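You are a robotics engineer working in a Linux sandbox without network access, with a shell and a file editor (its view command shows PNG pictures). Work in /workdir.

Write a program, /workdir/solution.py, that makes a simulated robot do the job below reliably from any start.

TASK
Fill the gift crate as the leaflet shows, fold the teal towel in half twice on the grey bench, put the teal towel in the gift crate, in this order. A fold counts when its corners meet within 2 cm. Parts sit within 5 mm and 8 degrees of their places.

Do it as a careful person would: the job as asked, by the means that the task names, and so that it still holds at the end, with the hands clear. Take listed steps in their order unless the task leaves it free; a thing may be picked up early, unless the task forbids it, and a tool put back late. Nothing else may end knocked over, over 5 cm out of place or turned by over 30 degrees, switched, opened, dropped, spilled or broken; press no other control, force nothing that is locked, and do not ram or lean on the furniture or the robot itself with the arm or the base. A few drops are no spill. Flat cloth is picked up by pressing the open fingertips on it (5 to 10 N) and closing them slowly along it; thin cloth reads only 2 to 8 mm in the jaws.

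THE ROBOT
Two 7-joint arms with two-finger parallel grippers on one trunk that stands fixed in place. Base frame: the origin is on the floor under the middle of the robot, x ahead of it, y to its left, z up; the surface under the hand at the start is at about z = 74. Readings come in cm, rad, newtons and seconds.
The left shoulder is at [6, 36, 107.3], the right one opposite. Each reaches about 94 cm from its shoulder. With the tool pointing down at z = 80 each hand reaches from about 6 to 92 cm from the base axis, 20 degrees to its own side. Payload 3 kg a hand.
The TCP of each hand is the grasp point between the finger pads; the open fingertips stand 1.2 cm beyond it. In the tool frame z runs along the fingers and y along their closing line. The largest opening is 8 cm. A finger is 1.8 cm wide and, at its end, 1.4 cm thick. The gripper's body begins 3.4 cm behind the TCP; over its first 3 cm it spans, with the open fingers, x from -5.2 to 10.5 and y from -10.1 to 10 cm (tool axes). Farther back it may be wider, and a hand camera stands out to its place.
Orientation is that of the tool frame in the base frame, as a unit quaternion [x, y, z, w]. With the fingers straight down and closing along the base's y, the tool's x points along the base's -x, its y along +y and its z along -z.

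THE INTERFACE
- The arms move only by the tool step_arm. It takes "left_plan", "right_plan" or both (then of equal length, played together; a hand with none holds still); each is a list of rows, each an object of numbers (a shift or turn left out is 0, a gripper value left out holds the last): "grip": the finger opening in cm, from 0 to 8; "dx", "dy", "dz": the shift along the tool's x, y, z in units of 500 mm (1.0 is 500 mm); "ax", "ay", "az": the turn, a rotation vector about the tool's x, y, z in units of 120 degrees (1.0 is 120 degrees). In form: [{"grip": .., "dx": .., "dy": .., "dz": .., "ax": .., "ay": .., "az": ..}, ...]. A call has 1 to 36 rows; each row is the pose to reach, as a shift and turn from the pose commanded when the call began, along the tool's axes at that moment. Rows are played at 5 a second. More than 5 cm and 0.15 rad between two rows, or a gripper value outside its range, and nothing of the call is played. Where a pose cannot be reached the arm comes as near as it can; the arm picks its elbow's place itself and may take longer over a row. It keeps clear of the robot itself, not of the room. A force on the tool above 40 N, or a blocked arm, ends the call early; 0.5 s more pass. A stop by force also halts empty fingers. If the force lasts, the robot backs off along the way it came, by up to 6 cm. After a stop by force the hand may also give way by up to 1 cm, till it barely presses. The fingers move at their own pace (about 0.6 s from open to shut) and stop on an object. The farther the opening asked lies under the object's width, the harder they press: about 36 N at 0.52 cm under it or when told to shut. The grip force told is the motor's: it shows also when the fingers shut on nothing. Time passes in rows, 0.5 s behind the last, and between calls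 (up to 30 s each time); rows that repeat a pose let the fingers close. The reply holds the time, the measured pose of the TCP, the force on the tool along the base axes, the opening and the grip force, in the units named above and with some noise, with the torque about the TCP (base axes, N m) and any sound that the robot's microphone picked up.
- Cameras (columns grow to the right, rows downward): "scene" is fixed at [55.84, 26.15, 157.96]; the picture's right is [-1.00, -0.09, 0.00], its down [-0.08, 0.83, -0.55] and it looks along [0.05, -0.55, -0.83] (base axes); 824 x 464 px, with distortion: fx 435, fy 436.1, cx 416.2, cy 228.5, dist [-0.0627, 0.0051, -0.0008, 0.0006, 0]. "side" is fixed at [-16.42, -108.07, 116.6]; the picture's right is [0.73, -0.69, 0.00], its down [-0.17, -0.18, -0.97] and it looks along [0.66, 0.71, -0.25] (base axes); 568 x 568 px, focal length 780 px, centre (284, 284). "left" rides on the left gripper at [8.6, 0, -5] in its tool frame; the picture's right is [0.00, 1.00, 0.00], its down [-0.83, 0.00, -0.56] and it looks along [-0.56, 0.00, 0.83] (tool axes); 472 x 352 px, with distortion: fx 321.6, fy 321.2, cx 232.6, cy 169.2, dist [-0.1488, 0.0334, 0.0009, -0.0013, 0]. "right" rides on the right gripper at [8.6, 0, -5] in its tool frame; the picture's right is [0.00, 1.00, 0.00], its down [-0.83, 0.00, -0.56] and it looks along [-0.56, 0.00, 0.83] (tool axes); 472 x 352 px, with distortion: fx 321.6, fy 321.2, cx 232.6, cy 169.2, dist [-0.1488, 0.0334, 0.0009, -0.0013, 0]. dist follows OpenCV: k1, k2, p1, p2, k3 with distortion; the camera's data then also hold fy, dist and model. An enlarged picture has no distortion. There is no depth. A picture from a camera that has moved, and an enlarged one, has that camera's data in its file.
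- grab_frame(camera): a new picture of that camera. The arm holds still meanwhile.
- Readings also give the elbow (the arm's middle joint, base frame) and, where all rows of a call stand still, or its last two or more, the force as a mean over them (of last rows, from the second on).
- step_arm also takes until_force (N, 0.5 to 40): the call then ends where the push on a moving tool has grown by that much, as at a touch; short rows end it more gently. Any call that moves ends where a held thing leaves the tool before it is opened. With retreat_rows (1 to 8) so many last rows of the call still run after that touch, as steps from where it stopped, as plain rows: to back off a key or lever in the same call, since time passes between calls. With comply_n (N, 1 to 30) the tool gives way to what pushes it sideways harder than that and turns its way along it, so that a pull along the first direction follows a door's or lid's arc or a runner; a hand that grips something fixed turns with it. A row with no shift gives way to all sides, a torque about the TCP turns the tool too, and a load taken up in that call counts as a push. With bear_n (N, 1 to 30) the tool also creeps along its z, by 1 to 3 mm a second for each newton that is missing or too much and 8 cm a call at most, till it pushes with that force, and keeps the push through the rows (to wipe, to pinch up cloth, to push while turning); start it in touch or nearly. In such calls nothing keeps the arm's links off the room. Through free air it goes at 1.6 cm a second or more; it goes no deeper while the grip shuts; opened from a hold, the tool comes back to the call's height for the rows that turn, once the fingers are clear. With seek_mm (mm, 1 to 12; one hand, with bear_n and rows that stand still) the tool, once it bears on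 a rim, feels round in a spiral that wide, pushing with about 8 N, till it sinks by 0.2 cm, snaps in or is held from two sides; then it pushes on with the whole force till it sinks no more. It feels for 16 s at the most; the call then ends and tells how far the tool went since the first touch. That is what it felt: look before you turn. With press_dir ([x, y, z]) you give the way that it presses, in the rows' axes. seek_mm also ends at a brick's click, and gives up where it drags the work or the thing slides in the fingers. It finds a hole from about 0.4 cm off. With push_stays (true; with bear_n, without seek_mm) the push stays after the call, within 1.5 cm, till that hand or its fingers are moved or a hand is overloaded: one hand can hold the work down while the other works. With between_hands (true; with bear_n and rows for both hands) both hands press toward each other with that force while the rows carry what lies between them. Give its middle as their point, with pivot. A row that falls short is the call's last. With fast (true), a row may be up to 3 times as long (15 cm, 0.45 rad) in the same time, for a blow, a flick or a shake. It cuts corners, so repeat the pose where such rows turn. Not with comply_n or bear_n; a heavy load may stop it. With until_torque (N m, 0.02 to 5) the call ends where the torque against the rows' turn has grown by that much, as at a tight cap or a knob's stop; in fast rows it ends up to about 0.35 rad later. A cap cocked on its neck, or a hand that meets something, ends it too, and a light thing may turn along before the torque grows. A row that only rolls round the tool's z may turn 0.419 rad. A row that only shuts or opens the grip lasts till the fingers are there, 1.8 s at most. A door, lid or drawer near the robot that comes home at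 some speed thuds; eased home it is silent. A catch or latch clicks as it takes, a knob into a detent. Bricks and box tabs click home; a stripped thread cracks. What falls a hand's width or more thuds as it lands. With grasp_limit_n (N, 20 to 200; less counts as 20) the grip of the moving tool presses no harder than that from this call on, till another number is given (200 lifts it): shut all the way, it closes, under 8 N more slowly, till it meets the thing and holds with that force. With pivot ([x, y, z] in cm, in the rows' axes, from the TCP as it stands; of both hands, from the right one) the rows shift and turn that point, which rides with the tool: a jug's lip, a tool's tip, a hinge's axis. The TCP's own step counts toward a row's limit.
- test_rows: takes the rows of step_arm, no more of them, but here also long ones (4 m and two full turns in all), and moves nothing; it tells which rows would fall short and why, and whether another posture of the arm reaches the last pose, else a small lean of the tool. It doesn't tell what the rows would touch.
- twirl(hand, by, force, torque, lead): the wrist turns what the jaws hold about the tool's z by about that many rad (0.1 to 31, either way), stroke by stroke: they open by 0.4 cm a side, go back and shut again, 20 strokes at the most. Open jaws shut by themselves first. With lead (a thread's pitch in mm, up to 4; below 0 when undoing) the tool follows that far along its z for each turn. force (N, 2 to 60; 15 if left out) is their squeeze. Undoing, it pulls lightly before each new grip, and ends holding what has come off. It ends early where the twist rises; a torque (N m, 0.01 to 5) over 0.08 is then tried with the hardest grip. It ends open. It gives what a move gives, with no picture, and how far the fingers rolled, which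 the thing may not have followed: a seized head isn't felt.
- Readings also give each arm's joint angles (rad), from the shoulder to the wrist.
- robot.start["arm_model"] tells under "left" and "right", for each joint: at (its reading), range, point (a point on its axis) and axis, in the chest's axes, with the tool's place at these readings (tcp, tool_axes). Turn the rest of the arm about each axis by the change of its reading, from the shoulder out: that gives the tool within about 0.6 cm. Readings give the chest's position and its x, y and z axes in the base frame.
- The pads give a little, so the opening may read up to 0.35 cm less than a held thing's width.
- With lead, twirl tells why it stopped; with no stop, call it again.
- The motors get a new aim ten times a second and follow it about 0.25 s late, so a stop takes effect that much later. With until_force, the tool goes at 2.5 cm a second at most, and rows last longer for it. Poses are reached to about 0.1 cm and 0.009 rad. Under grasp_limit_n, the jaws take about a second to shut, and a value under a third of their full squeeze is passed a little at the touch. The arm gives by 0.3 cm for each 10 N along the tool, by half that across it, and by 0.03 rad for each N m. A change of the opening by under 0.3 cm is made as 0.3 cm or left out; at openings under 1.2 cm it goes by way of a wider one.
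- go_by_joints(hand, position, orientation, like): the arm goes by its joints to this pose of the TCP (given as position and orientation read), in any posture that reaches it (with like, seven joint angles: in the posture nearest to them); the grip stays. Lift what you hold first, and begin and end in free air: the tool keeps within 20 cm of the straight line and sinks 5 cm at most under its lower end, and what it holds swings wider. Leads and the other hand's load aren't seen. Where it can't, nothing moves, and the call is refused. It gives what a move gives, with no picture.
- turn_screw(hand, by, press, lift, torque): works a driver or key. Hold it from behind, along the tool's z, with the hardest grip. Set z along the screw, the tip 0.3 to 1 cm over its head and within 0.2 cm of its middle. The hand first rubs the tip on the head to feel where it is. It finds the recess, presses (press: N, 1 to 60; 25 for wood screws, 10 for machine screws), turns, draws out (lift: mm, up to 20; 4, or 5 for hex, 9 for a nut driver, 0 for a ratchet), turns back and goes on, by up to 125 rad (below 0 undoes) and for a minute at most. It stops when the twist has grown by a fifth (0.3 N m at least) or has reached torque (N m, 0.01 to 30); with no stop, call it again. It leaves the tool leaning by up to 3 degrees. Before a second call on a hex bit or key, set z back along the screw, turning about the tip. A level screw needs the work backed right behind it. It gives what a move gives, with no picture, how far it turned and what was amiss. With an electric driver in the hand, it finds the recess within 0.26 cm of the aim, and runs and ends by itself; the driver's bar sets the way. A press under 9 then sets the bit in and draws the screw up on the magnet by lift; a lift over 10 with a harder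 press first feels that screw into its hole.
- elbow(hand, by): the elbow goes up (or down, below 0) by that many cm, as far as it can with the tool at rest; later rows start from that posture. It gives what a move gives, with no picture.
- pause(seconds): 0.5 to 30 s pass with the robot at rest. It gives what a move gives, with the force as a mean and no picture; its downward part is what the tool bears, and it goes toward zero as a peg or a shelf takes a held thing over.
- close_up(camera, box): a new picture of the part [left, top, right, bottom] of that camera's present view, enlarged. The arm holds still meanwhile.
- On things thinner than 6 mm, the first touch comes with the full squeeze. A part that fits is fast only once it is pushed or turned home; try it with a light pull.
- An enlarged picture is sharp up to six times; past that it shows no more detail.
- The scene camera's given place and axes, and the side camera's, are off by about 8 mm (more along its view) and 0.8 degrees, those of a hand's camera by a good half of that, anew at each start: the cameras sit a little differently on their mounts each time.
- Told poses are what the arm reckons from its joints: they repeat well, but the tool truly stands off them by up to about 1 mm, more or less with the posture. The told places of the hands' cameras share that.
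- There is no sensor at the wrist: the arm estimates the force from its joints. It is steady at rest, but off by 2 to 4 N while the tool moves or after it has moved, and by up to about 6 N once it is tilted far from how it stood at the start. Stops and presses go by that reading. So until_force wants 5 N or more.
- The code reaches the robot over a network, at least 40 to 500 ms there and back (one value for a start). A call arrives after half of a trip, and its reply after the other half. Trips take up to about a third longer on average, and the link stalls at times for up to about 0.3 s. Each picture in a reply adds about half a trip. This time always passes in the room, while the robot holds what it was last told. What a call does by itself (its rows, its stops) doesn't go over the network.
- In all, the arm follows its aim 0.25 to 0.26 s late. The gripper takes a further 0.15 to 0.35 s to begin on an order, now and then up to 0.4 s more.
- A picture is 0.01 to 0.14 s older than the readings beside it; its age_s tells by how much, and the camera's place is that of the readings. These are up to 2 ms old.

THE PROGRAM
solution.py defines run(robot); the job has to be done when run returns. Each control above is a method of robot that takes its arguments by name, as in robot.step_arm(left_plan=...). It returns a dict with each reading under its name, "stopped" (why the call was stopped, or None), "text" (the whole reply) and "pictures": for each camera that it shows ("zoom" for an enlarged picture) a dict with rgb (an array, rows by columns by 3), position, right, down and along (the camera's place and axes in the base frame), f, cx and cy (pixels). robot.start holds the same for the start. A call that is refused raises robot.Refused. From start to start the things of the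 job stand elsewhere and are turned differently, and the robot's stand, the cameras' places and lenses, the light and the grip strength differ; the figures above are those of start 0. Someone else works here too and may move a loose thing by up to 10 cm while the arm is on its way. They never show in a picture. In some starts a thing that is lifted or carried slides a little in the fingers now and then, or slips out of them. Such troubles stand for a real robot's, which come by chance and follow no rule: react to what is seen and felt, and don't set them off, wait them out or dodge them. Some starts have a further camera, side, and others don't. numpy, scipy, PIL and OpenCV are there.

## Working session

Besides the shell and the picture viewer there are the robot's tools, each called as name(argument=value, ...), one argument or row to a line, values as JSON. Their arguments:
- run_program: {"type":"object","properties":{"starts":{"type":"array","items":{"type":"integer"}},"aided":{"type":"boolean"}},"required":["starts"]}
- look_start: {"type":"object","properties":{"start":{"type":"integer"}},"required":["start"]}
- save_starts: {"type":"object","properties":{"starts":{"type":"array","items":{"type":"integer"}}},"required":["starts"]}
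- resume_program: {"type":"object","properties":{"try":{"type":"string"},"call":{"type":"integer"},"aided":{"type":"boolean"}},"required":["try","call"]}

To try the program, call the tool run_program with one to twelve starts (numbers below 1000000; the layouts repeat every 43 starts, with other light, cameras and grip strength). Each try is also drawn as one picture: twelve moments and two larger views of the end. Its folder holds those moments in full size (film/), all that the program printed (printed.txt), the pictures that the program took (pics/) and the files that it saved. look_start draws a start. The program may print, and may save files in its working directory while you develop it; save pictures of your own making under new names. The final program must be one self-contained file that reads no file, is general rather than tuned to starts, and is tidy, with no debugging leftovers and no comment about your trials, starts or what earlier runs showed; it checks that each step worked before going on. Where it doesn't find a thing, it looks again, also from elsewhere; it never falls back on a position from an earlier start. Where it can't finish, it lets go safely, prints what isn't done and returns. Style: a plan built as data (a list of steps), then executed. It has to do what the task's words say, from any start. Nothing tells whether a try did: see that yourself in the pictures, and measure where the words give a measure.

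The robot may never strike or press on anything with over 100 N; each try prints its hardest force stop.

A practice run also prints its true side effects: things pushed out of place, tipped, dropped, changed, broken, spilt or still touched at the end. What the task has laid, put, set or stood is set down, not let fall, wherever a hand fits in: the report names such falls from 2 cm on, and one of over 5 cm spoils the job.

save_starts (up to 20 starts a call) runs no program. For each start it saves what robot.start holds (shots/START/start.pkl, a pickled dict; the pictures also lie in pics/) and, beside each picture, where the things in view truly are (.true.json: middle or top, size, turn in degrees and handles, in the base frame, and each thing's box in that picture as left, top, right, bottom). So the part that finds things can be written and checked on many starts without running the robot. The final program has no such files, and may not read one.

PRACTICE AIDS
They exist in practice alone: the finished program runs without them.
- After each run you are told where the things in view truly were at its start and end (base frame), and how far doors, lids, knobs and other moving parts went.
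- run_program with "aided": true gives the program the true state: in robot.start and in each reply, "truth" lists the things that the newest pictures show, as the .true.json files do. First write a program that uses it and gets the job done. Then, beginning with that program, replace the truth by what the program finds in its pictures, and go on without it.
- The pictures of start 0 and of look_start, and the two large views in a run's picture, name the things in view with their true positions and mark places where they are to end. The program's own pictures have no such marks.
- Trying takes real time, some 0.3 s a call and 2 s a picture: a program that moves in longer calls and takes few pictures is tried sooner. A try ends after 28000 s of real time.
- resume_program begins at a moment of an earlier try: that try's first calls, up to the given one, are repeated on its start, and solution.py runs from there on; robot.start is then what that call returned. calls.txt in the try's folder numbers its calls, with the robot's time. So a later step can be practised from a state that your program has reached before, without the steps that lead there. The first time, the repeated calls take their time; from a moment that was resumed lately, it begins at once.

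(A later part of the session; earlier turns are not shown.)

```bash
cd /workdir && ls && wc -l src/*.py && cat build.sh
```

```text
bak
build.sh
col.py
col2.py
dev
ds.py
ed.py
geo0.py
geo1.py
geo2.py
held.py
land.py
last.sh
log.pkl
lp.py
lv.py
mk.sh
mklab.py
mock.py
mont.py
mp.py
off.py
pics
pk.py
qs.py
rec.py
reg.py
reg1.py
res.py
runs
shots
solution.py
src
start0
t_c.py
t_cal.py
t_f.py
t_g.py
t_h.py
t_i.py
t_j.py
t_k.py
t_l.py
t_m.py
t_n.py
t_p.py
t_s.py
t_u.py
t_v.py
t_w.py
tr.py
tr.sh
trace.txt
tt.sh
tv.py
v
var.sh
   303 src/a_core.py
   383 src/b_sight.py
   211 src/c_arms.py
   266 src/d_world.py
   381 src/e_pack.py
   149 src/f_cloth.py
   226 src/g_nip.py
   211 src/h_towel.py
   209 src/i_fold.py
    31 src/z_run.py
  2370 total
#!/bin/bash
cd /workdir; cat src/*.py "$@" > solution.py; python -m pyflakes solution.py 2>/dev/null | head; python -c "import solution"
```

```bash
cd /workdir && cat src/i_fold.py src/z_run.py
```

```text
# ---------------------------------------------------------------- folding the towel and putting it away

# Folding: the share of the way across, and the height of the fingertips.
FOLD_PATH = ((0.0, 2.8), (0.15, 6.8), (0.5, 12.0), (0.8, 8.0))
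BEYOND = {1: 0.75, 2: 0.85}                  # layers: how much farther than the mirror image the fingers go
SKEW = 0.7                                  # the second fold pushes its inner layer out, so the first sets it back
OFF_CENTRE = {2: 1.0, 4: 1.0}                           # the folded towel is carried nearer to its loose corners
# Drawing the folded towel over the crate's wall: how far the fingertips are short of their last place, and their height.
STOW_PATH = ((22.0, 3.5), (18.0, 8.0), (11.0, 8.0), (6.0, 7.2), (2.5, 4.8), (0.0, 2.2))
# A hand takes an edge so far aside of the point that lies at this share of its length.
Hold = namedtuple("Hold", "share aside")


def see_sheet(world, layers, floor=0.0):
    """The corners of the towel, anticlockwise, if it lies as a neat rectangle of so many layers."""
    outline, view = see_towel(world, layers, floor)
    if not outline.is_neat(layers):
        raise Spoiled(f"the towel does not lie neatly in {layers} layers")
    seen = [seen_corner(view, outline.corners, k, layers, floor) for k in range(4)]
    return np.array([rough if corner is None else corner for rough, corner in zip(outline.corners, seen)])


def outward(corners, k):
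    """The outward direction of the side that begins at this corner."""
    return normal_of(unit(corners[(k + 1) % 4] - corners[k % 4]))


def on_free_bench(world, points, margin=2.5):
    x, y, _ = apply(invert(world.front), [lifted(point, 0) for point in points]).T
    return x.min() > margin and y.min() > 13.5 and y.max() < 62


def fold_stops(corners, k, hold, layers, drag):
    """The stops that take this side to the opposite one, after pulling the towel some way along."""
    out, far = outward(corners, k), outward(corners, k + 2)
    taken, met = (1 - hold.share) * corners[[k, k - 1]] + hold.share * corners[[k - 3, k - 2]]
    pin = taken - FLAP[layers] * out - hold.aside * normal_of(out)
    landing = met + (BEYOND[layers] - FLAP[layers]) * far + hold.aside * normal_of(far) + drag * out
    start = pin + drag * out
    stops = [Stop(lifted(pin, 0.4 * layers), bearing(out), TAKE), Stop(lifted(pin, 2.0), bearing(out), SET)]
    stops += [Stop(lifted(start + (landing - start) * share, z), bearing(out), SWING) for share, z in FOLD_PATH]
    return stops + [Stop(lifted(landing + back * out, 0.8 + 0.8 * layers + z), bearing(far), LAND, -1)
                    for back, z in ((1.2, 2.2), (0.0, 0.0))]


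def fold_holds(world, corners, layers, open_side):
    """The sides that can be folded over, with the hands' holds."""
    for k in range(4):
        along = -normal_of(outward(corners, k))
        if layers == 1:
            for way in (1, -1):
                if way * along @ world.site[:2, 1] < 0.6:
                    yield k, dict(zip(HANDS, [Hold(0, INSET), Hold(1, -INSET)][::way]))
        elif abs(along @ open_side) > 0.7 and (world.skew is None or outward(corners, k) @ world.skew < 0):
            for hand in HANDS:
                yield k, {hand: Hold(0.5, OFF_CENTRE[2] * np.sign(along @ open_side))}


def fold_options(world, relief, corners, layers, open_side):
    """The ways to fold the towel, each with its corners afterwards and the direction of its open side."""
    stowing = {}
    for (k, holds), drag in product(fold_holds(world, corners, layers, open_side), (0, 4, 8, 12)):
        out = outward(corners, k)
        folded = corners + drag * out
        for near, far in ((k, k - 1), ((k + 1) % 4, (k + 2) % 4)):
            folded[near] = (folded[near] + folded[far]) / 2
        if not on_free_bench(world, folded):
            continue
        if layers == 2 and (k, drag) not in stowing:
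            later = choose(world, relief, stow_options(world, folded, {1: open_side, 2: -out}), 4, False)
            stowing[k, drag] = later.cost if later else 20
        cost = drag / 3 + (1 + out @ world.site[:2, 0] if layers == 1 else stowing[k, drag])
        stops = {hand: fold_stops(corners, k, hold, layers, drag) for hand, hold in holds.items()}
        yield Option(cost, stops, (folded, outward(corners, k + 2)))


def sight_edge(views, stops, edge, layers):
    """How the hands must shift for the towel's edge to be so far beyond their stops, or None if it is not near."""
    shifts = {}
    for hand, stop in stops.items():
        out = heading(stop.out)
        spot = stop.tip[:2] + edge * out
        shift = edge_shift(views, spot - 2 * normal_of(out), spot + 2 * normal_of(out), out, layers, 0.0)
        if shift is None:
            return None
        shifts[hand] = shift * out
    return shifts


def sight_drift(views, corners, far, layers):
    """How far the towel's far end is seen to have drifted sideways from these corners."""
    drifts = []
    for corner in sorted(corners, key=lambda corner: -corner @ far)[:2]:
        out = normal_of(far) * np.sign((corner - corners.mean(0)) @ normal_of(far))
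        shift = edge_shift(views, corner - 1.5 * far, corner - 5 * far, out, layers, 0.0)
        drifts += [shift * out] if shift is not None and abs(shift) < 1.5 else []
    return np.mean(drifts, axis=0) if drifts else np.zeros(2)


def take_edge(world, option, layers):
    """Pinches all layers at the option's first stops; returns its strokes, shifted to where the edge was, or None."""
    arms = world.arms
    if not hover(world, at_stop(option.strokes, 0)):
        return None
    shifts = sight_edge([world.look(hand) for hand in option.stops], at_stop(option.stops, 0), FLAP[layers], layers)
    if not shifts:
        return None
    strokes = {hand: [nip.moved(shifts[hand]) for nip in nips] for hand, nips in option.strokes.items()}
    nips = at_stop(strokes, 0)
    if pinch(arms, nips, layers):
        return strokes
    release(arms, nips)
    return None


def skews_for(world, relief, fold):
    """How each hand sets the top layer askew in the first fold, to suit the easiest second fold."""
    (folded, far), world.skew = fold.details, None
    across = normal_of(far)
    longer = folded + 1.5 * np.outer(np.sign((folded - folded.mean(0)) @ across), across)
    second = choose(world, relief, fold_options(world, relief, longer, 2, far), 2, False)
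    world.skew = SKEW * (second.details[1] if second else across)
    return {hand: world.skew + SKEW / 2 * far * np.sign((stops[-1].tip[:2] - folded.mean(0)) @ world.skew)
            for hand, stops in fold.stops.items()}


def fold_towel(world, layers):
    """Folds the towel, which lies in so many layers, in half."""
    arms = world.arms
    for _ in range(4):
        corners, relief = see_sheet(world, layers), Relief(world, None, 12)
        fold = choose(world, relief, fold_options(world, relief, corners, layers, world.open_sides.get(1)), layers)
        if fold is None:
            raise Spoiled("the towel cannot be folded where it lies")
        skews = skews_for(world, relief, fold) if layers == 1 else dict.fromkeys(HANDS, np.zeros(2))
        strokes = take_edge(world, fold, layers)
        if strokes is None:
            continue
        swing = {hand: nips[1:4] + [nip.moved(share * skews[hand]) for nip, (share, _) in zip(nips[4:], FOLD_PATH[2:])]
                 for hand, nips in strokes.items()}
        if carry(arms, swing, 2.0):
            views = [world.look(hand) for hand in strokes]
            shifts = sight_edge(views, at_stop(fold.stops, -1), FLAP[layers] - BEYOND[layers], layers)
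            drift = sight_drift(views, *fold.details, layers)
            landing = {hand: [nip.moved(skews[hand] + drift + (shifts[hand] if shifts else 0)) for nip in nips[-2:]]
                       for hand, nips in (fold.strokes if shifts else strokes).items()}
            if carry(arms, landing, 1.5):
                release(arms, at_stop(landing, -1))
                world.towel_spot, world.open_sides[layers] = fold.details[0].mean(0), fold.details[1]
                return
        put_down(world, strokes)
    raise Spoiled("the towel's edge cannot be taken")


def stow_options(world, corners, open_sides):
    """The ways to take the folded towel by its spine and draw it into its bay, or else to the crate's side."""
    k = min(range(4), key=lambda k: outward(corners, k) @ open_sides[2])
    out, centre = outward(corners, k), corners.mean(0)
    aside = OFF_CENTRE[4] * np.sign(open_sides[1] @ normal_of(out)) * normal_of(out)
    pin = (corners[k] + corners[(k + 1) % 4]) / 2 - FLAP[4] * out + aside
    way = yaw_of(world.crate.pose) + (90 if world.crate.pose[:2, 0] @ world.front[:2, 0] < 0 else -90)
    bay = apply(world.crate.pose, (*BAY.mean(0), 0))[:2] - 0.4 * heading(way)
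    beside, short = apply(world.front, (11, 32, 0))[:2], wrap(way - bearing(out))
    for hand, turn, (middle, floor, cost) in product(HANDS, (short, short - 360 * np.sign(short)),
                                                     ((bay, CRATE_FLOOR, 0), (beside, 0.0, 8))):
        if length(middle - centre) < 6 or abs(turn) > 225:
            continue
        turning = about("z", turn)[:2, :2]
        last = middle + turning @ (pin - centre)
        stops = [Stop(lifted(pin, 1.5), bearing(out), TAKE)]
        stops += [Stop(lifted(centre + about("z", part)[:2, :2] @ (pin - centre), 3.5), bearing(out) + part, SET)
                  for part in np.linspace(0, turn, 4)]
        stops += [Stop(lifted(last - back * heading(way) * (1 if floor else 0.6), floor + z), way, SWING if back else SET)
                  for back, z in STOW_PATH]
        yield Option(cost + abs(turn) / 120, {hand: stops},
                     (middle, floor, {fold: turning @ side for fold, side in open_sides.items()}))


def stow_towel(world):
    """Carries the folded towel into the crate."""
    arms = world.arms
    world.park(other(world.packer))
    world.relocate_crate(world.packer)
    for _ in range(5):
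        corners = see_sheet(world, 4)
        stowing = choose(world, Relief(world, None, 12), stow_options(world, corners, world.open_sides), 4)
        if stowing is None:
            raise Spoiled("the folded towel cannot be taken where it lies")
        strokes = take_edge(world, stowing, 4)
        if strokes is None:
            continue
        (hand, raising), (_, lowering) = *strokes.items(), *stowing.strokes.items()
        if not (carry(arms, {hand: raising[1:5] + lowering[5:6]}, 1.5) and carry(arms, {hand: lowering[6:]}, 1.3)):
            put_down(world, [hand])
            raise Spoiled("the towel slipped on the way")
        release(arms, {hand: lowering[-1]}, FLAP[4])
        world.towel_spot, floor, world.open_sides = stowing.details
        if floor:
            return
    raise Spoiled("the folded towel cannot be taken")


def check_towel(world):
    corners = see_sheet(world, 4, CRATE_FLOOR)
    inside = apply(invert(world.crate.pose), [lifted(corner, 0) for corner in corners])[:, :2]
    if (inside < BAY[0] - 0.5).any() or (inside > BAY[1] + 0.5).any():
        raise Spoiled("the towel does not lie inside the crate")


# ---------------------------------------------------------------- the plan

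Step = namedtuple("Step", "goal action arguments", defaults=[()])
SPREAD = Step("spread the towel", spread_towel)
PLAN = [
    Step("find the things", World.survey),
    *(Step(f"put the {name} in its place", pack, (name,)) for name in PARTS),
    Step("check the filled crate", check_packing),
    Step("choose a place for folding", prepare_bench),
    SPREAD,
    Step("fold the towel in half", fold_towel, (1,)),
    Step("fold it in half again", fold_towel, (2,)),
    Step("put the towel in the crate", stow_towel),
    Step("check the towel in the crate", check_towel),
]
FRESH_STARTS = 4


def run(robot):
    world, number, restarts = World(Arms(robot)), 0, 0
    while number < len(PLAN):
        try:
            PLAN[number].action(world, *PLAN[number].arguments)
            number += 1
        except (Spoiled, Failed, robot.Refused) as trouble:
            if not isinstance(trouble, Spoiled) or restarts == FRESH_STARTS:
                print(f"Stopped: {trouble}. Not done: " + "; ".join(step.goal for step in PLAN[number:]))
                break
            number, restarts = PLAN.index(SPREAD), restarts + 1
    for hand in HANDS:
        world.park(hand)
```

```bash
cd /workdir && cat src/f_cloth.py src/g_nip.py
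```

```text
# ---------------------------------------------------------------- seeing the towel

SIDE, LAYER = 29.7, 0.5                     # the towel's edge and thickness
OUTLINE_STEP = 0.25
# layers: the least and the most for the towel's two sides, and how much of that rectangle it fills
SHAPES = {1: ((28.9, 29.0), (31.0, 31.2), 0.938), 2: ((13.0, 29.0), (15.7, 32.3), 0.88), 4: ((13.0, 13.5), (16.2, 17.2), 0.85)}


def normal_of(along):
    """The direction to the right of this one: outward on an outline that runs anticlockwise."""
    return np.array([along[1], -along[0]])


def lifted(xy, height):
    return np.array([xy[0], xy[1], BENCH_Z + height])


def is_teal(view, rgb):
    red, blue = np.moveaxis((tint_of(rgb) - view.camera.grey)[..., :2], -1, 0)
    return (red < -0.28) & (blue > -0.12) & (blue < np.minimum(0.3, -0.6 * red))


def largest_contour(mask):
    contours = cv2.findContours(mask.astype(np.uint8), cv2.RETR_EXTERNAL, cv2.CHAIN_APPROX_NONE)[0]
    return max(contours, key=cv2.contourArea)[:, 0] if contours else np.zeros((0, 2))


def is_plain(view, points):
    """Which points are in the picture and not behind the fingers."""
    rays = unit(points.reshape(-1, 3) - view.position)
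    return view.holds(view.project(points)) & (view.cast([], rays)[2] < 0).reshape(points.shape[:-1])


class Outline:
    """The towel seen from above: evenly spaced points that run anticlockwise, and the rectangle round them."""

    def __init__(self, view, pixels, floor, layers):
        shadows = [view.on_level(pixels, BENCH_Z + floor + z) for z in (0.1, layers * LAYER)]
        self.whole = is_plain(view, shadows[0]).all()
        origin, cell = np.median(shadows[0][:, :2], axis=0) - 40, 0.08
        masks = [cv2.fillPoly(np.zeros((1000, 1000), np.uint8),
                              [np.round(np.clip((shadow[:, :2] - origin) / cell, 0, 999)).astype(np.int32)], 1)
                 for shadow in shadows]
        points = (largest_contour(masks[0] & masks[1]) * cell + origin).astype(np.float32)
        self.area = cv2.contourArea(points)
        points = cv2.approxPolyDP(points, 0.1, True)[:, 0]
        points = points[::1 if cv2.contourArea(points, True) > 0 else -1]
        ring = np.vstack([points, points[:1]]).astype(float)
        run = np.r_[0, np.cumsum(np.linalg.norm(np.diff(ring, axis=0), axis=1))]
        self.points = np.column_stack([np.interp(np.arange(0, run[-1], OUTLINE_STEP), run, c) for c in ring.T])
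        corners = cv2.boxPoints(cv2.minAreaRect(points))
        self.corners = corners[::1 if cv2.contourArea(corners, True) > 0 else -1].astype(float)
        self.middle = self.corners.mean(0)
        self.sides = np.sort(np.linalg.norm(self.corners[1:3] - self.corners[:2], axis=1))

    def moved(self, shift):
        twin = copy(self)
        twin.points, twin.corners, twin.middle = self.points + shift, self.corners + shift, self.middle + shift
        return twin

    def is_neat(self, layers):
        """Whether the towel is the rectangle that it makes in so many layers."""
        (short, long), (least, most, fill) = self.sides, SHAPES[layers]
        gap = max(np.linalg.norm(self.points - corner, axis=1).min() for corner in self.corners)
        return (least < self.sides).all() and (self.sides < most).all() and self.area > fill * short * long and gap < 2.2

    def tips(self):
        """The outline's pointed places, with their angles."""
        arm = round(3.5 / OUTLINE_STEP)
        before, after = self.points - np.roll(self.points, arm, 0), np.roll(self.points, -arm, 0) - self.points
        turn = wrap(np.degrees(np.arctan2(*after.T[::-1]) - np.arctan2(*before.T[::-1])))
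        peak = turn >= np.max([np.roll(turn, k) for k in range(-arm, arm + 1)], axis=0)
        return [(self.points[k], 180 - turn[k]) for k in np.flatnonzero(peak & (turn > 25))]

    def pin(self, point, out, flap):
        """Where a fingertip is set to take the edge that lies outward from the point."""
        way = self.points - point
        abreast = np.abs(way @ normal_of(out)) < 0.7
        return point + out * (max(way[abreast] @ out, default=0.0) - flap)


def outline_in(view, floor, layers):
    pixels = largest_contour(cv2.morphologyEx(is_teal(view, view.rgb).astype(np.uint8), cv2.MORPH_OPEN, np.ones((3, 3))))
    if len(pixels) < 60 or cv2.contourArea(pixels) < 900:
        return None
    return Outline(view, pixels, floor, layers)


def see_towel(world, layers=1, floor=0.0):
    """Looks for the towel where it was last, then elsewhere, until one picture shows all of it."""
    elsewhere = [apply(world.bench(), (x, y, 0))[:2] for x, y in ((0, 30), (0, 0), (8, 46), (0, -24))]
    for spot in [world.towel_spot] * (world.towel_spot is not None) + elsewhere:
        hand = min(HANDS, key=lambda hand: length(spot - SHOULDER[hand][:2]) - 8 * (hand == "left"))
        world.park(other(hand))
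        for distance in (34, 48, 54, 60)[layers < 4:]:
            target = lifted(spot - distance / 20 * heading(azimuth(hand, spot)), 0)
            world.arms.travel(hand, viewpoint(hand, target, distance, 0, -30), 8)
            view = world.look(hand)
            outline = outline_in(view, floor, layers)
            if outline is None:
                break
            spot = world.towel_spot = outline.middle
            if outline.whole:
                return outline, view
    raise Failed("the towel was not found")


def edge_shift(views, start, end, out, layers, floor):
    """How far outside the line from start to end the towel's edge is seen, or None."""
    steps, shifts = np.arange(-3.0, 3.0, 0.05), []
    for view, point in product(views, np.linspace(start, end, 9)):
        height = 0.1 if out @ (view.position[:2] - point) > 0 else layers * LAYER
        line = lifted(point, floor + height) + np.outer(steps, np.append(out, 0))
        votes = np.where(is_teal(view, view.colours_at(view.project(line)[None])[0]), 1, -1) * is_plain(view, line)
        k = np.cumsum(votes).argmax() + 1
        if votes[max(k - 12, 0):k].sum() >= 10 and votes[k:k + 12].sum() <= -10:
            shifts.append(steps[k] - 0.025)
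    return float(np.median(shifts)) if len(shifts) > 2 else None


def seen_corner(view, corners, k, layers, floor=0.0):
    """Where the view shows the rectangle's corner with this number, or None."""
    corner = corners[k % 4]
    ways = [unit(corners[(k + step) % 4] - corner) for step in (1, -1)]
    for _ in range(2):
        shifts = [edge_shift([view], corner + along, corner + 4.5 * along, -inward, layers, floor)
                  for along, inward in (ways, ways[::-1])]
        if None in shifts:
            return None
        corner = corner - shifts[0] * ways[1] - shifts[1] * ways[0]
    return corner


def find_front(world, views):
    """A frame on the bench's front edge, abreast of the crate, whose x points to the back."""
    lines = np.array([world.bench() @ standing((x, 0), 0, turn)
                      for x, turn in product(np.arange(-26, -17.5, 0.3), np.arange(-8, 8.1, 0.8))])
    points = apply_each(lines, np.array([(x, y, 0) for x in (-0.5, 0.5) for y in np.arange(-30, 56, 2.0)]))
    scores = 0.0
    for view in views:
        level = np.log(view.colours_at(view.project(points)) + 8).reshape(len(lines), 2, -1, 3)
        rays = unit(points.reshape(-1, 3) - view.position)
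        bare = view.holds(view.project(points)) & (view.cast(world.bodies(), rays)[2] < 0).reshape(len(lines), -1)
        step = np.abs(level[:, 0] - level[:, 1]).mean(-1) * bare.reshape(len(lines), 2, -1).all(1)
        scores = scores + np.clip(step, 0, 0.15).sum(1)
    clear = scores.max() > 2 * np.median(scores) + 1
    return lines[scores.argmax()] if clear else world.bench() @ pose((-18.5, 0, 0))


# ---------------------------------------------------------------- holding cloth

# By the number of layers: how much of the edge stands up between the fingers, how much lower the
# sweeping finger goes than the resting one, and the least that the fingers read with all layers between them.
FLAP = {1: 2.8, 2: 3.7, 4: 4.5}
DIP = {1: 0.2, 2: 0.64, 4: 1.3}
THINNEST_HOLD = {1: 0.12, 2: 0.5, 4: 0.75}
SCOOP_ROLL = {1: 7.5, 2: 11.0, 4: 18.0}     # the most that the hand rolls for it
SWEEP = 6.0                                 # the opening before a pinch
FINGER = 1.4
PRESS = 9.0
HOVER = 8.0

# How the hand may lean: its least, best and most roll about the held edge, the most pitch, and the cost of leaning.
Leeway = namedtuple("Leeway", "rolls pitch price")
TAKE, SET, LAND = Leeway((0, 0, 6), 30, 1.0), Leeway((-24, 0, 6), 30, 0.6), Leeway((-24, 24, 24), 30, 0.35)
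SWING, AIR = Leeway((-36, 0, 36), 36, 0.15), Leeway((-54, 0, 54), 48, 0.1)
# A place of the resting fingertip; out is the bearing to the other finger, sense -1 swaps the two.
Stop = namedtuple("Stop", "tip out leeway sense", defaults=[1])
# A way to do a step: each hand's stops, what else belongs to it, and the nips once they are planned.
Option = namedtuple("Option", "cost stops details strokes", defaults=[None, None])
LEANS = np.array(list(product(range(-54, 55, 6), range(-48, 49, 6))))


class Nip(namedtuple("Nip", "tip yaw side roll pitch")):
    """A hand whose one fingertip rests while the other, at side along the tool's y, moves."""

    def pose(self, opening=0.0, roll=0.0, lift=0.0):
        axes = tool_axes(self.yaw, self.pitch, -self.side * (self.roll + roll))
        lift += 0.9 * abs(np.sin(np.radians(self.pitch))) - FINGER * min(0.0, np.sin(np.radians(self.roll + roll)))
        return pose(self.tip + UP * lift - axes @ (0, -self.side * opening / 2, TIP), axes)

    def moved(self, shift):
        return self._replace(tip=self.tip + np.r_[shift, 0.0][:3])

    def scoop(self, layers, ease=0.0):
        """The moving finger sweeps along the bench, under the edge, to the resting one."""
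        path = []
        for opening in np.linspace(SWEEP, 0, 13):
            roll = min(np.degrees((DIP[layers] - ease) / (opening + FINGER)), SCOOP_ROLL[layers])
            path.append((self.pose(max(opening, 0.3 * layers), roll), opening))
        return path

    def withdrawn(self, opening):
        """The pose with the moving finger so far off and no lower than when it was shut."""
        return self.pose(opening, max(self.roll, 0) * (min((0.5 + FINGER) / (opening + FINGER), 1) - 1))


@lru_cache(None)
def lean_frames(side, opening=0.0, scoop=0.0):
    return np.array([Nip(np.zeros(3), 0, side, roll + scoop, pitch).withdrawn(opening) for roll, pitch in LEANS])


def leanings(hand, stop, camera_side, layers):
    """The easiest nips that the arm can make at the stop: their costs, the nips and the tool poses."""
    side = camera_side * stop.sense
    yaw, (roll, pitch), leeway = stop.out - 90 * side, LEANS.T, stop.leeway
    place = standing(stop.tip, stop.tip[2], yaw)
    tools = place @ lean_frames(side)
    spare, (least, best, most) = spare_reach(hand, tools), leeway.rolls
    if leeway in (TAKE, SET, LAND):
        opened, shut = place @ lean_frames(side, SWEEP), place @ lean_frames(side, 0.0, SCOOP_ROLL[layers] * (leeway is TAKE))
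        spare = np.min([spare, *spare_reach(hand, np.array([opened, pose(UP * HOVER) @ opened, shut]))], axis=0)
    costs = leeway.price * (((roll - best) / 14) ** 2 + (pitch / 20) ** 2) + np.maximum(2.5 - spare, 0) / 2
    costs += 0.3 * ((twist(hand, tools) - WRIST_MIDDLE[hand]) / WRIST_RANGE) ** 4
    usable = (spare > 0.7) & (roll >= least) & (roll <= most) & (np.abs(pitch) <= leeway.pitch)
    order = sorted(np.flatnonzero(usable), key=costs.__getitem__)[:40]
    return costs[order], [Nip(stop.tip, yaw, side, *LEANS[k]) for k in order], tools[order]


def easiest_nips(relief, stops, camera_sides, layers):
    """The cost and a nip for each hand at its stop, such that the hands keep clear of things and of each other."""
    @lru_cache(None)
    def crowding(number, k):
        nip, leeway = nips[number][k], list(stops.values())[number].leeway
        ends = nip.scoop(layers)[::12] if leeway is TAKE else [(nip.withdrawn(gap), gap) for gap in (0.0, FLAP[layers])]
        play = [(*way * heading(nip.yaw), 0.6 * (leeway is TAKE)) for way in ((-1.5, 1.5) if leeway is LAND else (0,))]
        costs = [relief.crowding(np.array([shifted(frame, shift) for shift in play]), gap).max() for frame, gap in ends]
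        return max(sum(costs) - 0.8, 0) / 2

    costs, nips, tools = zip(*(leanings(hand, stop, side, layers) for (hand, stop), side in zip(stops.items(), camera_sides)))
    costs = sum(np.ix_(*costs))
    if len(stops) == 2 and costs.size:
        gaps = arm_gaps(dict(zip(stops, tools)))
        costs = costs + np.where(gaps > 2, np.maximum(7 - gaps, 0) * 0.7, np.inf)
    for index in np.argsort(costs, axis=None)[:40 * len(stops) ** 2]:
        chosen = np.unravel_index(index, costs.shape)
        cost = costs[chosen] + (sum(crowding(*pair) for pair in enumerate(chosen)) if relief else 0)
        if np.isfinite(cost):
            return cost, {hand: options[k] for hand, options, k in zip(stops, nips, chosen)}
    return np.inf, None


def plan_strokes(relief, stops, layers=1, camera_sides=None):
    """The cost and each hand's nips for its stops, with the cameras on the better sides."""
    best = np.inf, None
    for sides in [camera_sides] if camera_sides else product((1, -1), repeat=len(stops)):
        cost, strokes = 0.0, {hand: [] for hand in stops}
        for k in range(len(next(iter(stops.values())))):
            price, nips = easiest_nips(relief, at_stop(stops, k), sides, layers)
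            cost += price
            if cost >= best[0] or any(k and abs(twist(hand, nip.pose()) - twist(hand, strokes[hand][-1].pose())) > 170
                                      for hand, nip in nips.items()):
                break
            for hand, nip in nips.items():
                strokes[hand].append(nip)
        else:
            best = cost, strokes
    return best


def at_stop(strokes, k):
    return {hand: nips[k] for hand, nips in strokes.items()}


def approach(nips):
    """The poses by which the open hands come above the nips; two hands do their turning well apart."""
    goals = {}
    for hand, nip in nips.items():
        above, back = nip.pose(SWEEP, lift=HOVER), (SHOULDER[hand] - nip.tip) * (1, 1, 0)
        aside = unit(back) * np.clip(length(back) - 66, 0, 10) + (0, 7 * SIGN[hand] * (len(nips) - 1), 0)
        goals[hand] = [at_height(shifted(above, aside), SAFE_Z + 3), above]
    return goals


def can_follow(world, strokes, layers):
    """Asks the robot whether its arms can do the strokes, with some room to spare between two hands."""
    goals, middle = approach(at_stop(strokes, 0)), np.mean([nips[0].tip for nips in strokes.values()], axis=0)
    for hand, nips in strokes.items():
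        goals[hand] += [frame for frame, _ in nips[0].moved(0.6 * unit(middle - nips[0].tip)).scoop(layers)[::12]]
        goals[hand] += [*(nip.pose() for nip in nips[1:]), nips[-1].withdrawn(SWEEP)]
    count = max(map(len, goals.values()))
    return world.arms.can_reach({hand: goals.get(hand, [world.parking(hand)] * count) for hand in HANDS})


def choose(world, relief, options, layers=1, tested=True):
    """The cheapest of the options that the arms can follow, with its strokes and its whole cost, or None."""
    def crossing(hand, stops):
        room = min(SIGN[hand] * (stop.tip - world.parking(other(hand))[:3, 3])[1] for stop in stops)
        return max(16 - room, 0) / 4

    options = [option._replace(cost=option.cost + crossing(*next(iter(option.stops.items()))))
               if len(option.stops) == 1 else option for option in options]
    waiting, planned, tests = sorted(options, key=lambda option: option.cost), [], 0
    while (waiting or planned) and tests < 6:
        planned.sort(key=lambda option: option.cost)
        if waiting and not (planned and planned[0].cost <= waiting[0].cost):
            option = waiting.pop(0)
            cost, strokes = plan_strokes(relief, option.stops, layers)
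            planned += [option._replace(cost=option.cost + cost, strokes=strokes)] * bool(strokes)
            continue
        option, tests = planned.pop(0), tests + 1
        if not tested or can_follow(world, option.strokes, layers):
            return option
    return None


def hover(world, nips):
    """Brings the open hands above the nips; returns whether they got there."""
    for hand in HANDS:
        if hand not in nips:
            world.park(hand)
    return not world.arms.play(world.arms.paths(approach(nips), SWEEP))


def pinch(arms, nips, layers, clearance=0.3):
    """Presses the fingertips on the cloth and closes them; where one catches on the bench, once more with less dip."""
    for ease in (0.0, 0.15):
        paths = {hand: nip.scoop(layers, ease) for hand, nip in nips.items()}
        starts = {hand: path[0][0] for hand, path in paths.items()}
        for lift, options in ((clearance + 2, {}), (clearance, dict(shift=0.7))):
            above = {hand: [shifted(start, UP * lift)] for hand, start in starts.items()}
            if arms.play(arms.paths(above, SWEEP, **options), until_force=12):
                break
        arms.play({hand: [path[0]] * round(4 + 3 * clearance) for hand, path in paths.items()}, starts, bear_n=PRESS)
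        if not arms.play({hand: path + path[-1:] * 3 for hand, path in paths.items()}, starts, bear_n=PRESS):
            return holding(arms, nips) and min(arms.width(hand) for hand in nips) > THINNEST_HOLD[layers]
    return False


def holding(arms, hands):
    return all(0.12 < arms.width(hand) < 3 for hand in hands)


def carry(arms, strokes, shift=2.5):
    """Takes the held cloth through the nips; returns whether it came along."""
    for nips in zip(*strokes.values()):
        for hand in strokes:
            arms.raise_elbow(hand)
        if arms.play(arms.paths({hand: [nip.pose()] for hand, nip in zip(strokes, nips)}, shift=shift)):
            return False
    return holding(arms, strokes)


def release(arms, nips, opening=SWEEP):
    """Moves one finger of each hand away so that the edge sinks flat, and lifts the hands."""
    gaps = (*np.linspace(1.2, opening, 8), opening)
    paths = {hand: [(nip.withdrawn(gap), gap) for gap in gaps] for hand, nip in nips.items()}
    lead = arms.paths({hand: [path[0][0]] for hand, path in paths.items()}, 1.2)
    arms.play({hand: lead[hand][:-1] + path for hand, path in paths.items()})
    arms.play(arms.paths({hand: [shifted(path[-1][0], UP * HOVER)] for hand, path in paths.items()}, shift=1.6))
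    part_hands(arms, nips)


def part_hands(arms, hands):
    """Takes two hands that have worked side by side away from each other."""
    if len(hands) == 2:
        away = unit((arms.pose("left") - arms.pose("right"))[:3, 3] * (1, 1, 0))
        arms.play(arms.paths({hand: [shifted(arms.pose(hand), 2 * UP + away * (3 if hand == "left" else -9))]
                              for hand in hands}))


def put_down(world, hands):
    """Lowers whatever the hands still hold over the free bench, and lets go."""
    arms = world.arms
    for hand in hands:
        arms.raise_elbow(hand)
    way = world.site[:2, 3] - np.mean([arms.pose(hand)[:2, 3] for hand in hands], axis=0)
    if any(holding(arms, [hand]) and arms.pose(hand)[2, 3] > BENCH_Z + 6 for hand in hands):
        arms.play(arms.paths({hand: [shifted(arms.pose(hand), np.append(way, 0))] for hand in hands}))
        arms.play(arms.paths({hand: [at_height(arms.pose(hand), min(arms.pose(hand)[2, 3], BENCH_Z + 6))] for hand in hands}),
                  until_force=12)
        world.towel_spot = world.site[:2, 3]
    arms.play({hand: [(arms.pose(hand), SWEEP)] for hand in hands})
    arms.play(arms.paths({hand: [shifted(arms.pose(hand), UP * HOVER)] for hand in hands}))
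    part_hands(arms, hands)
```

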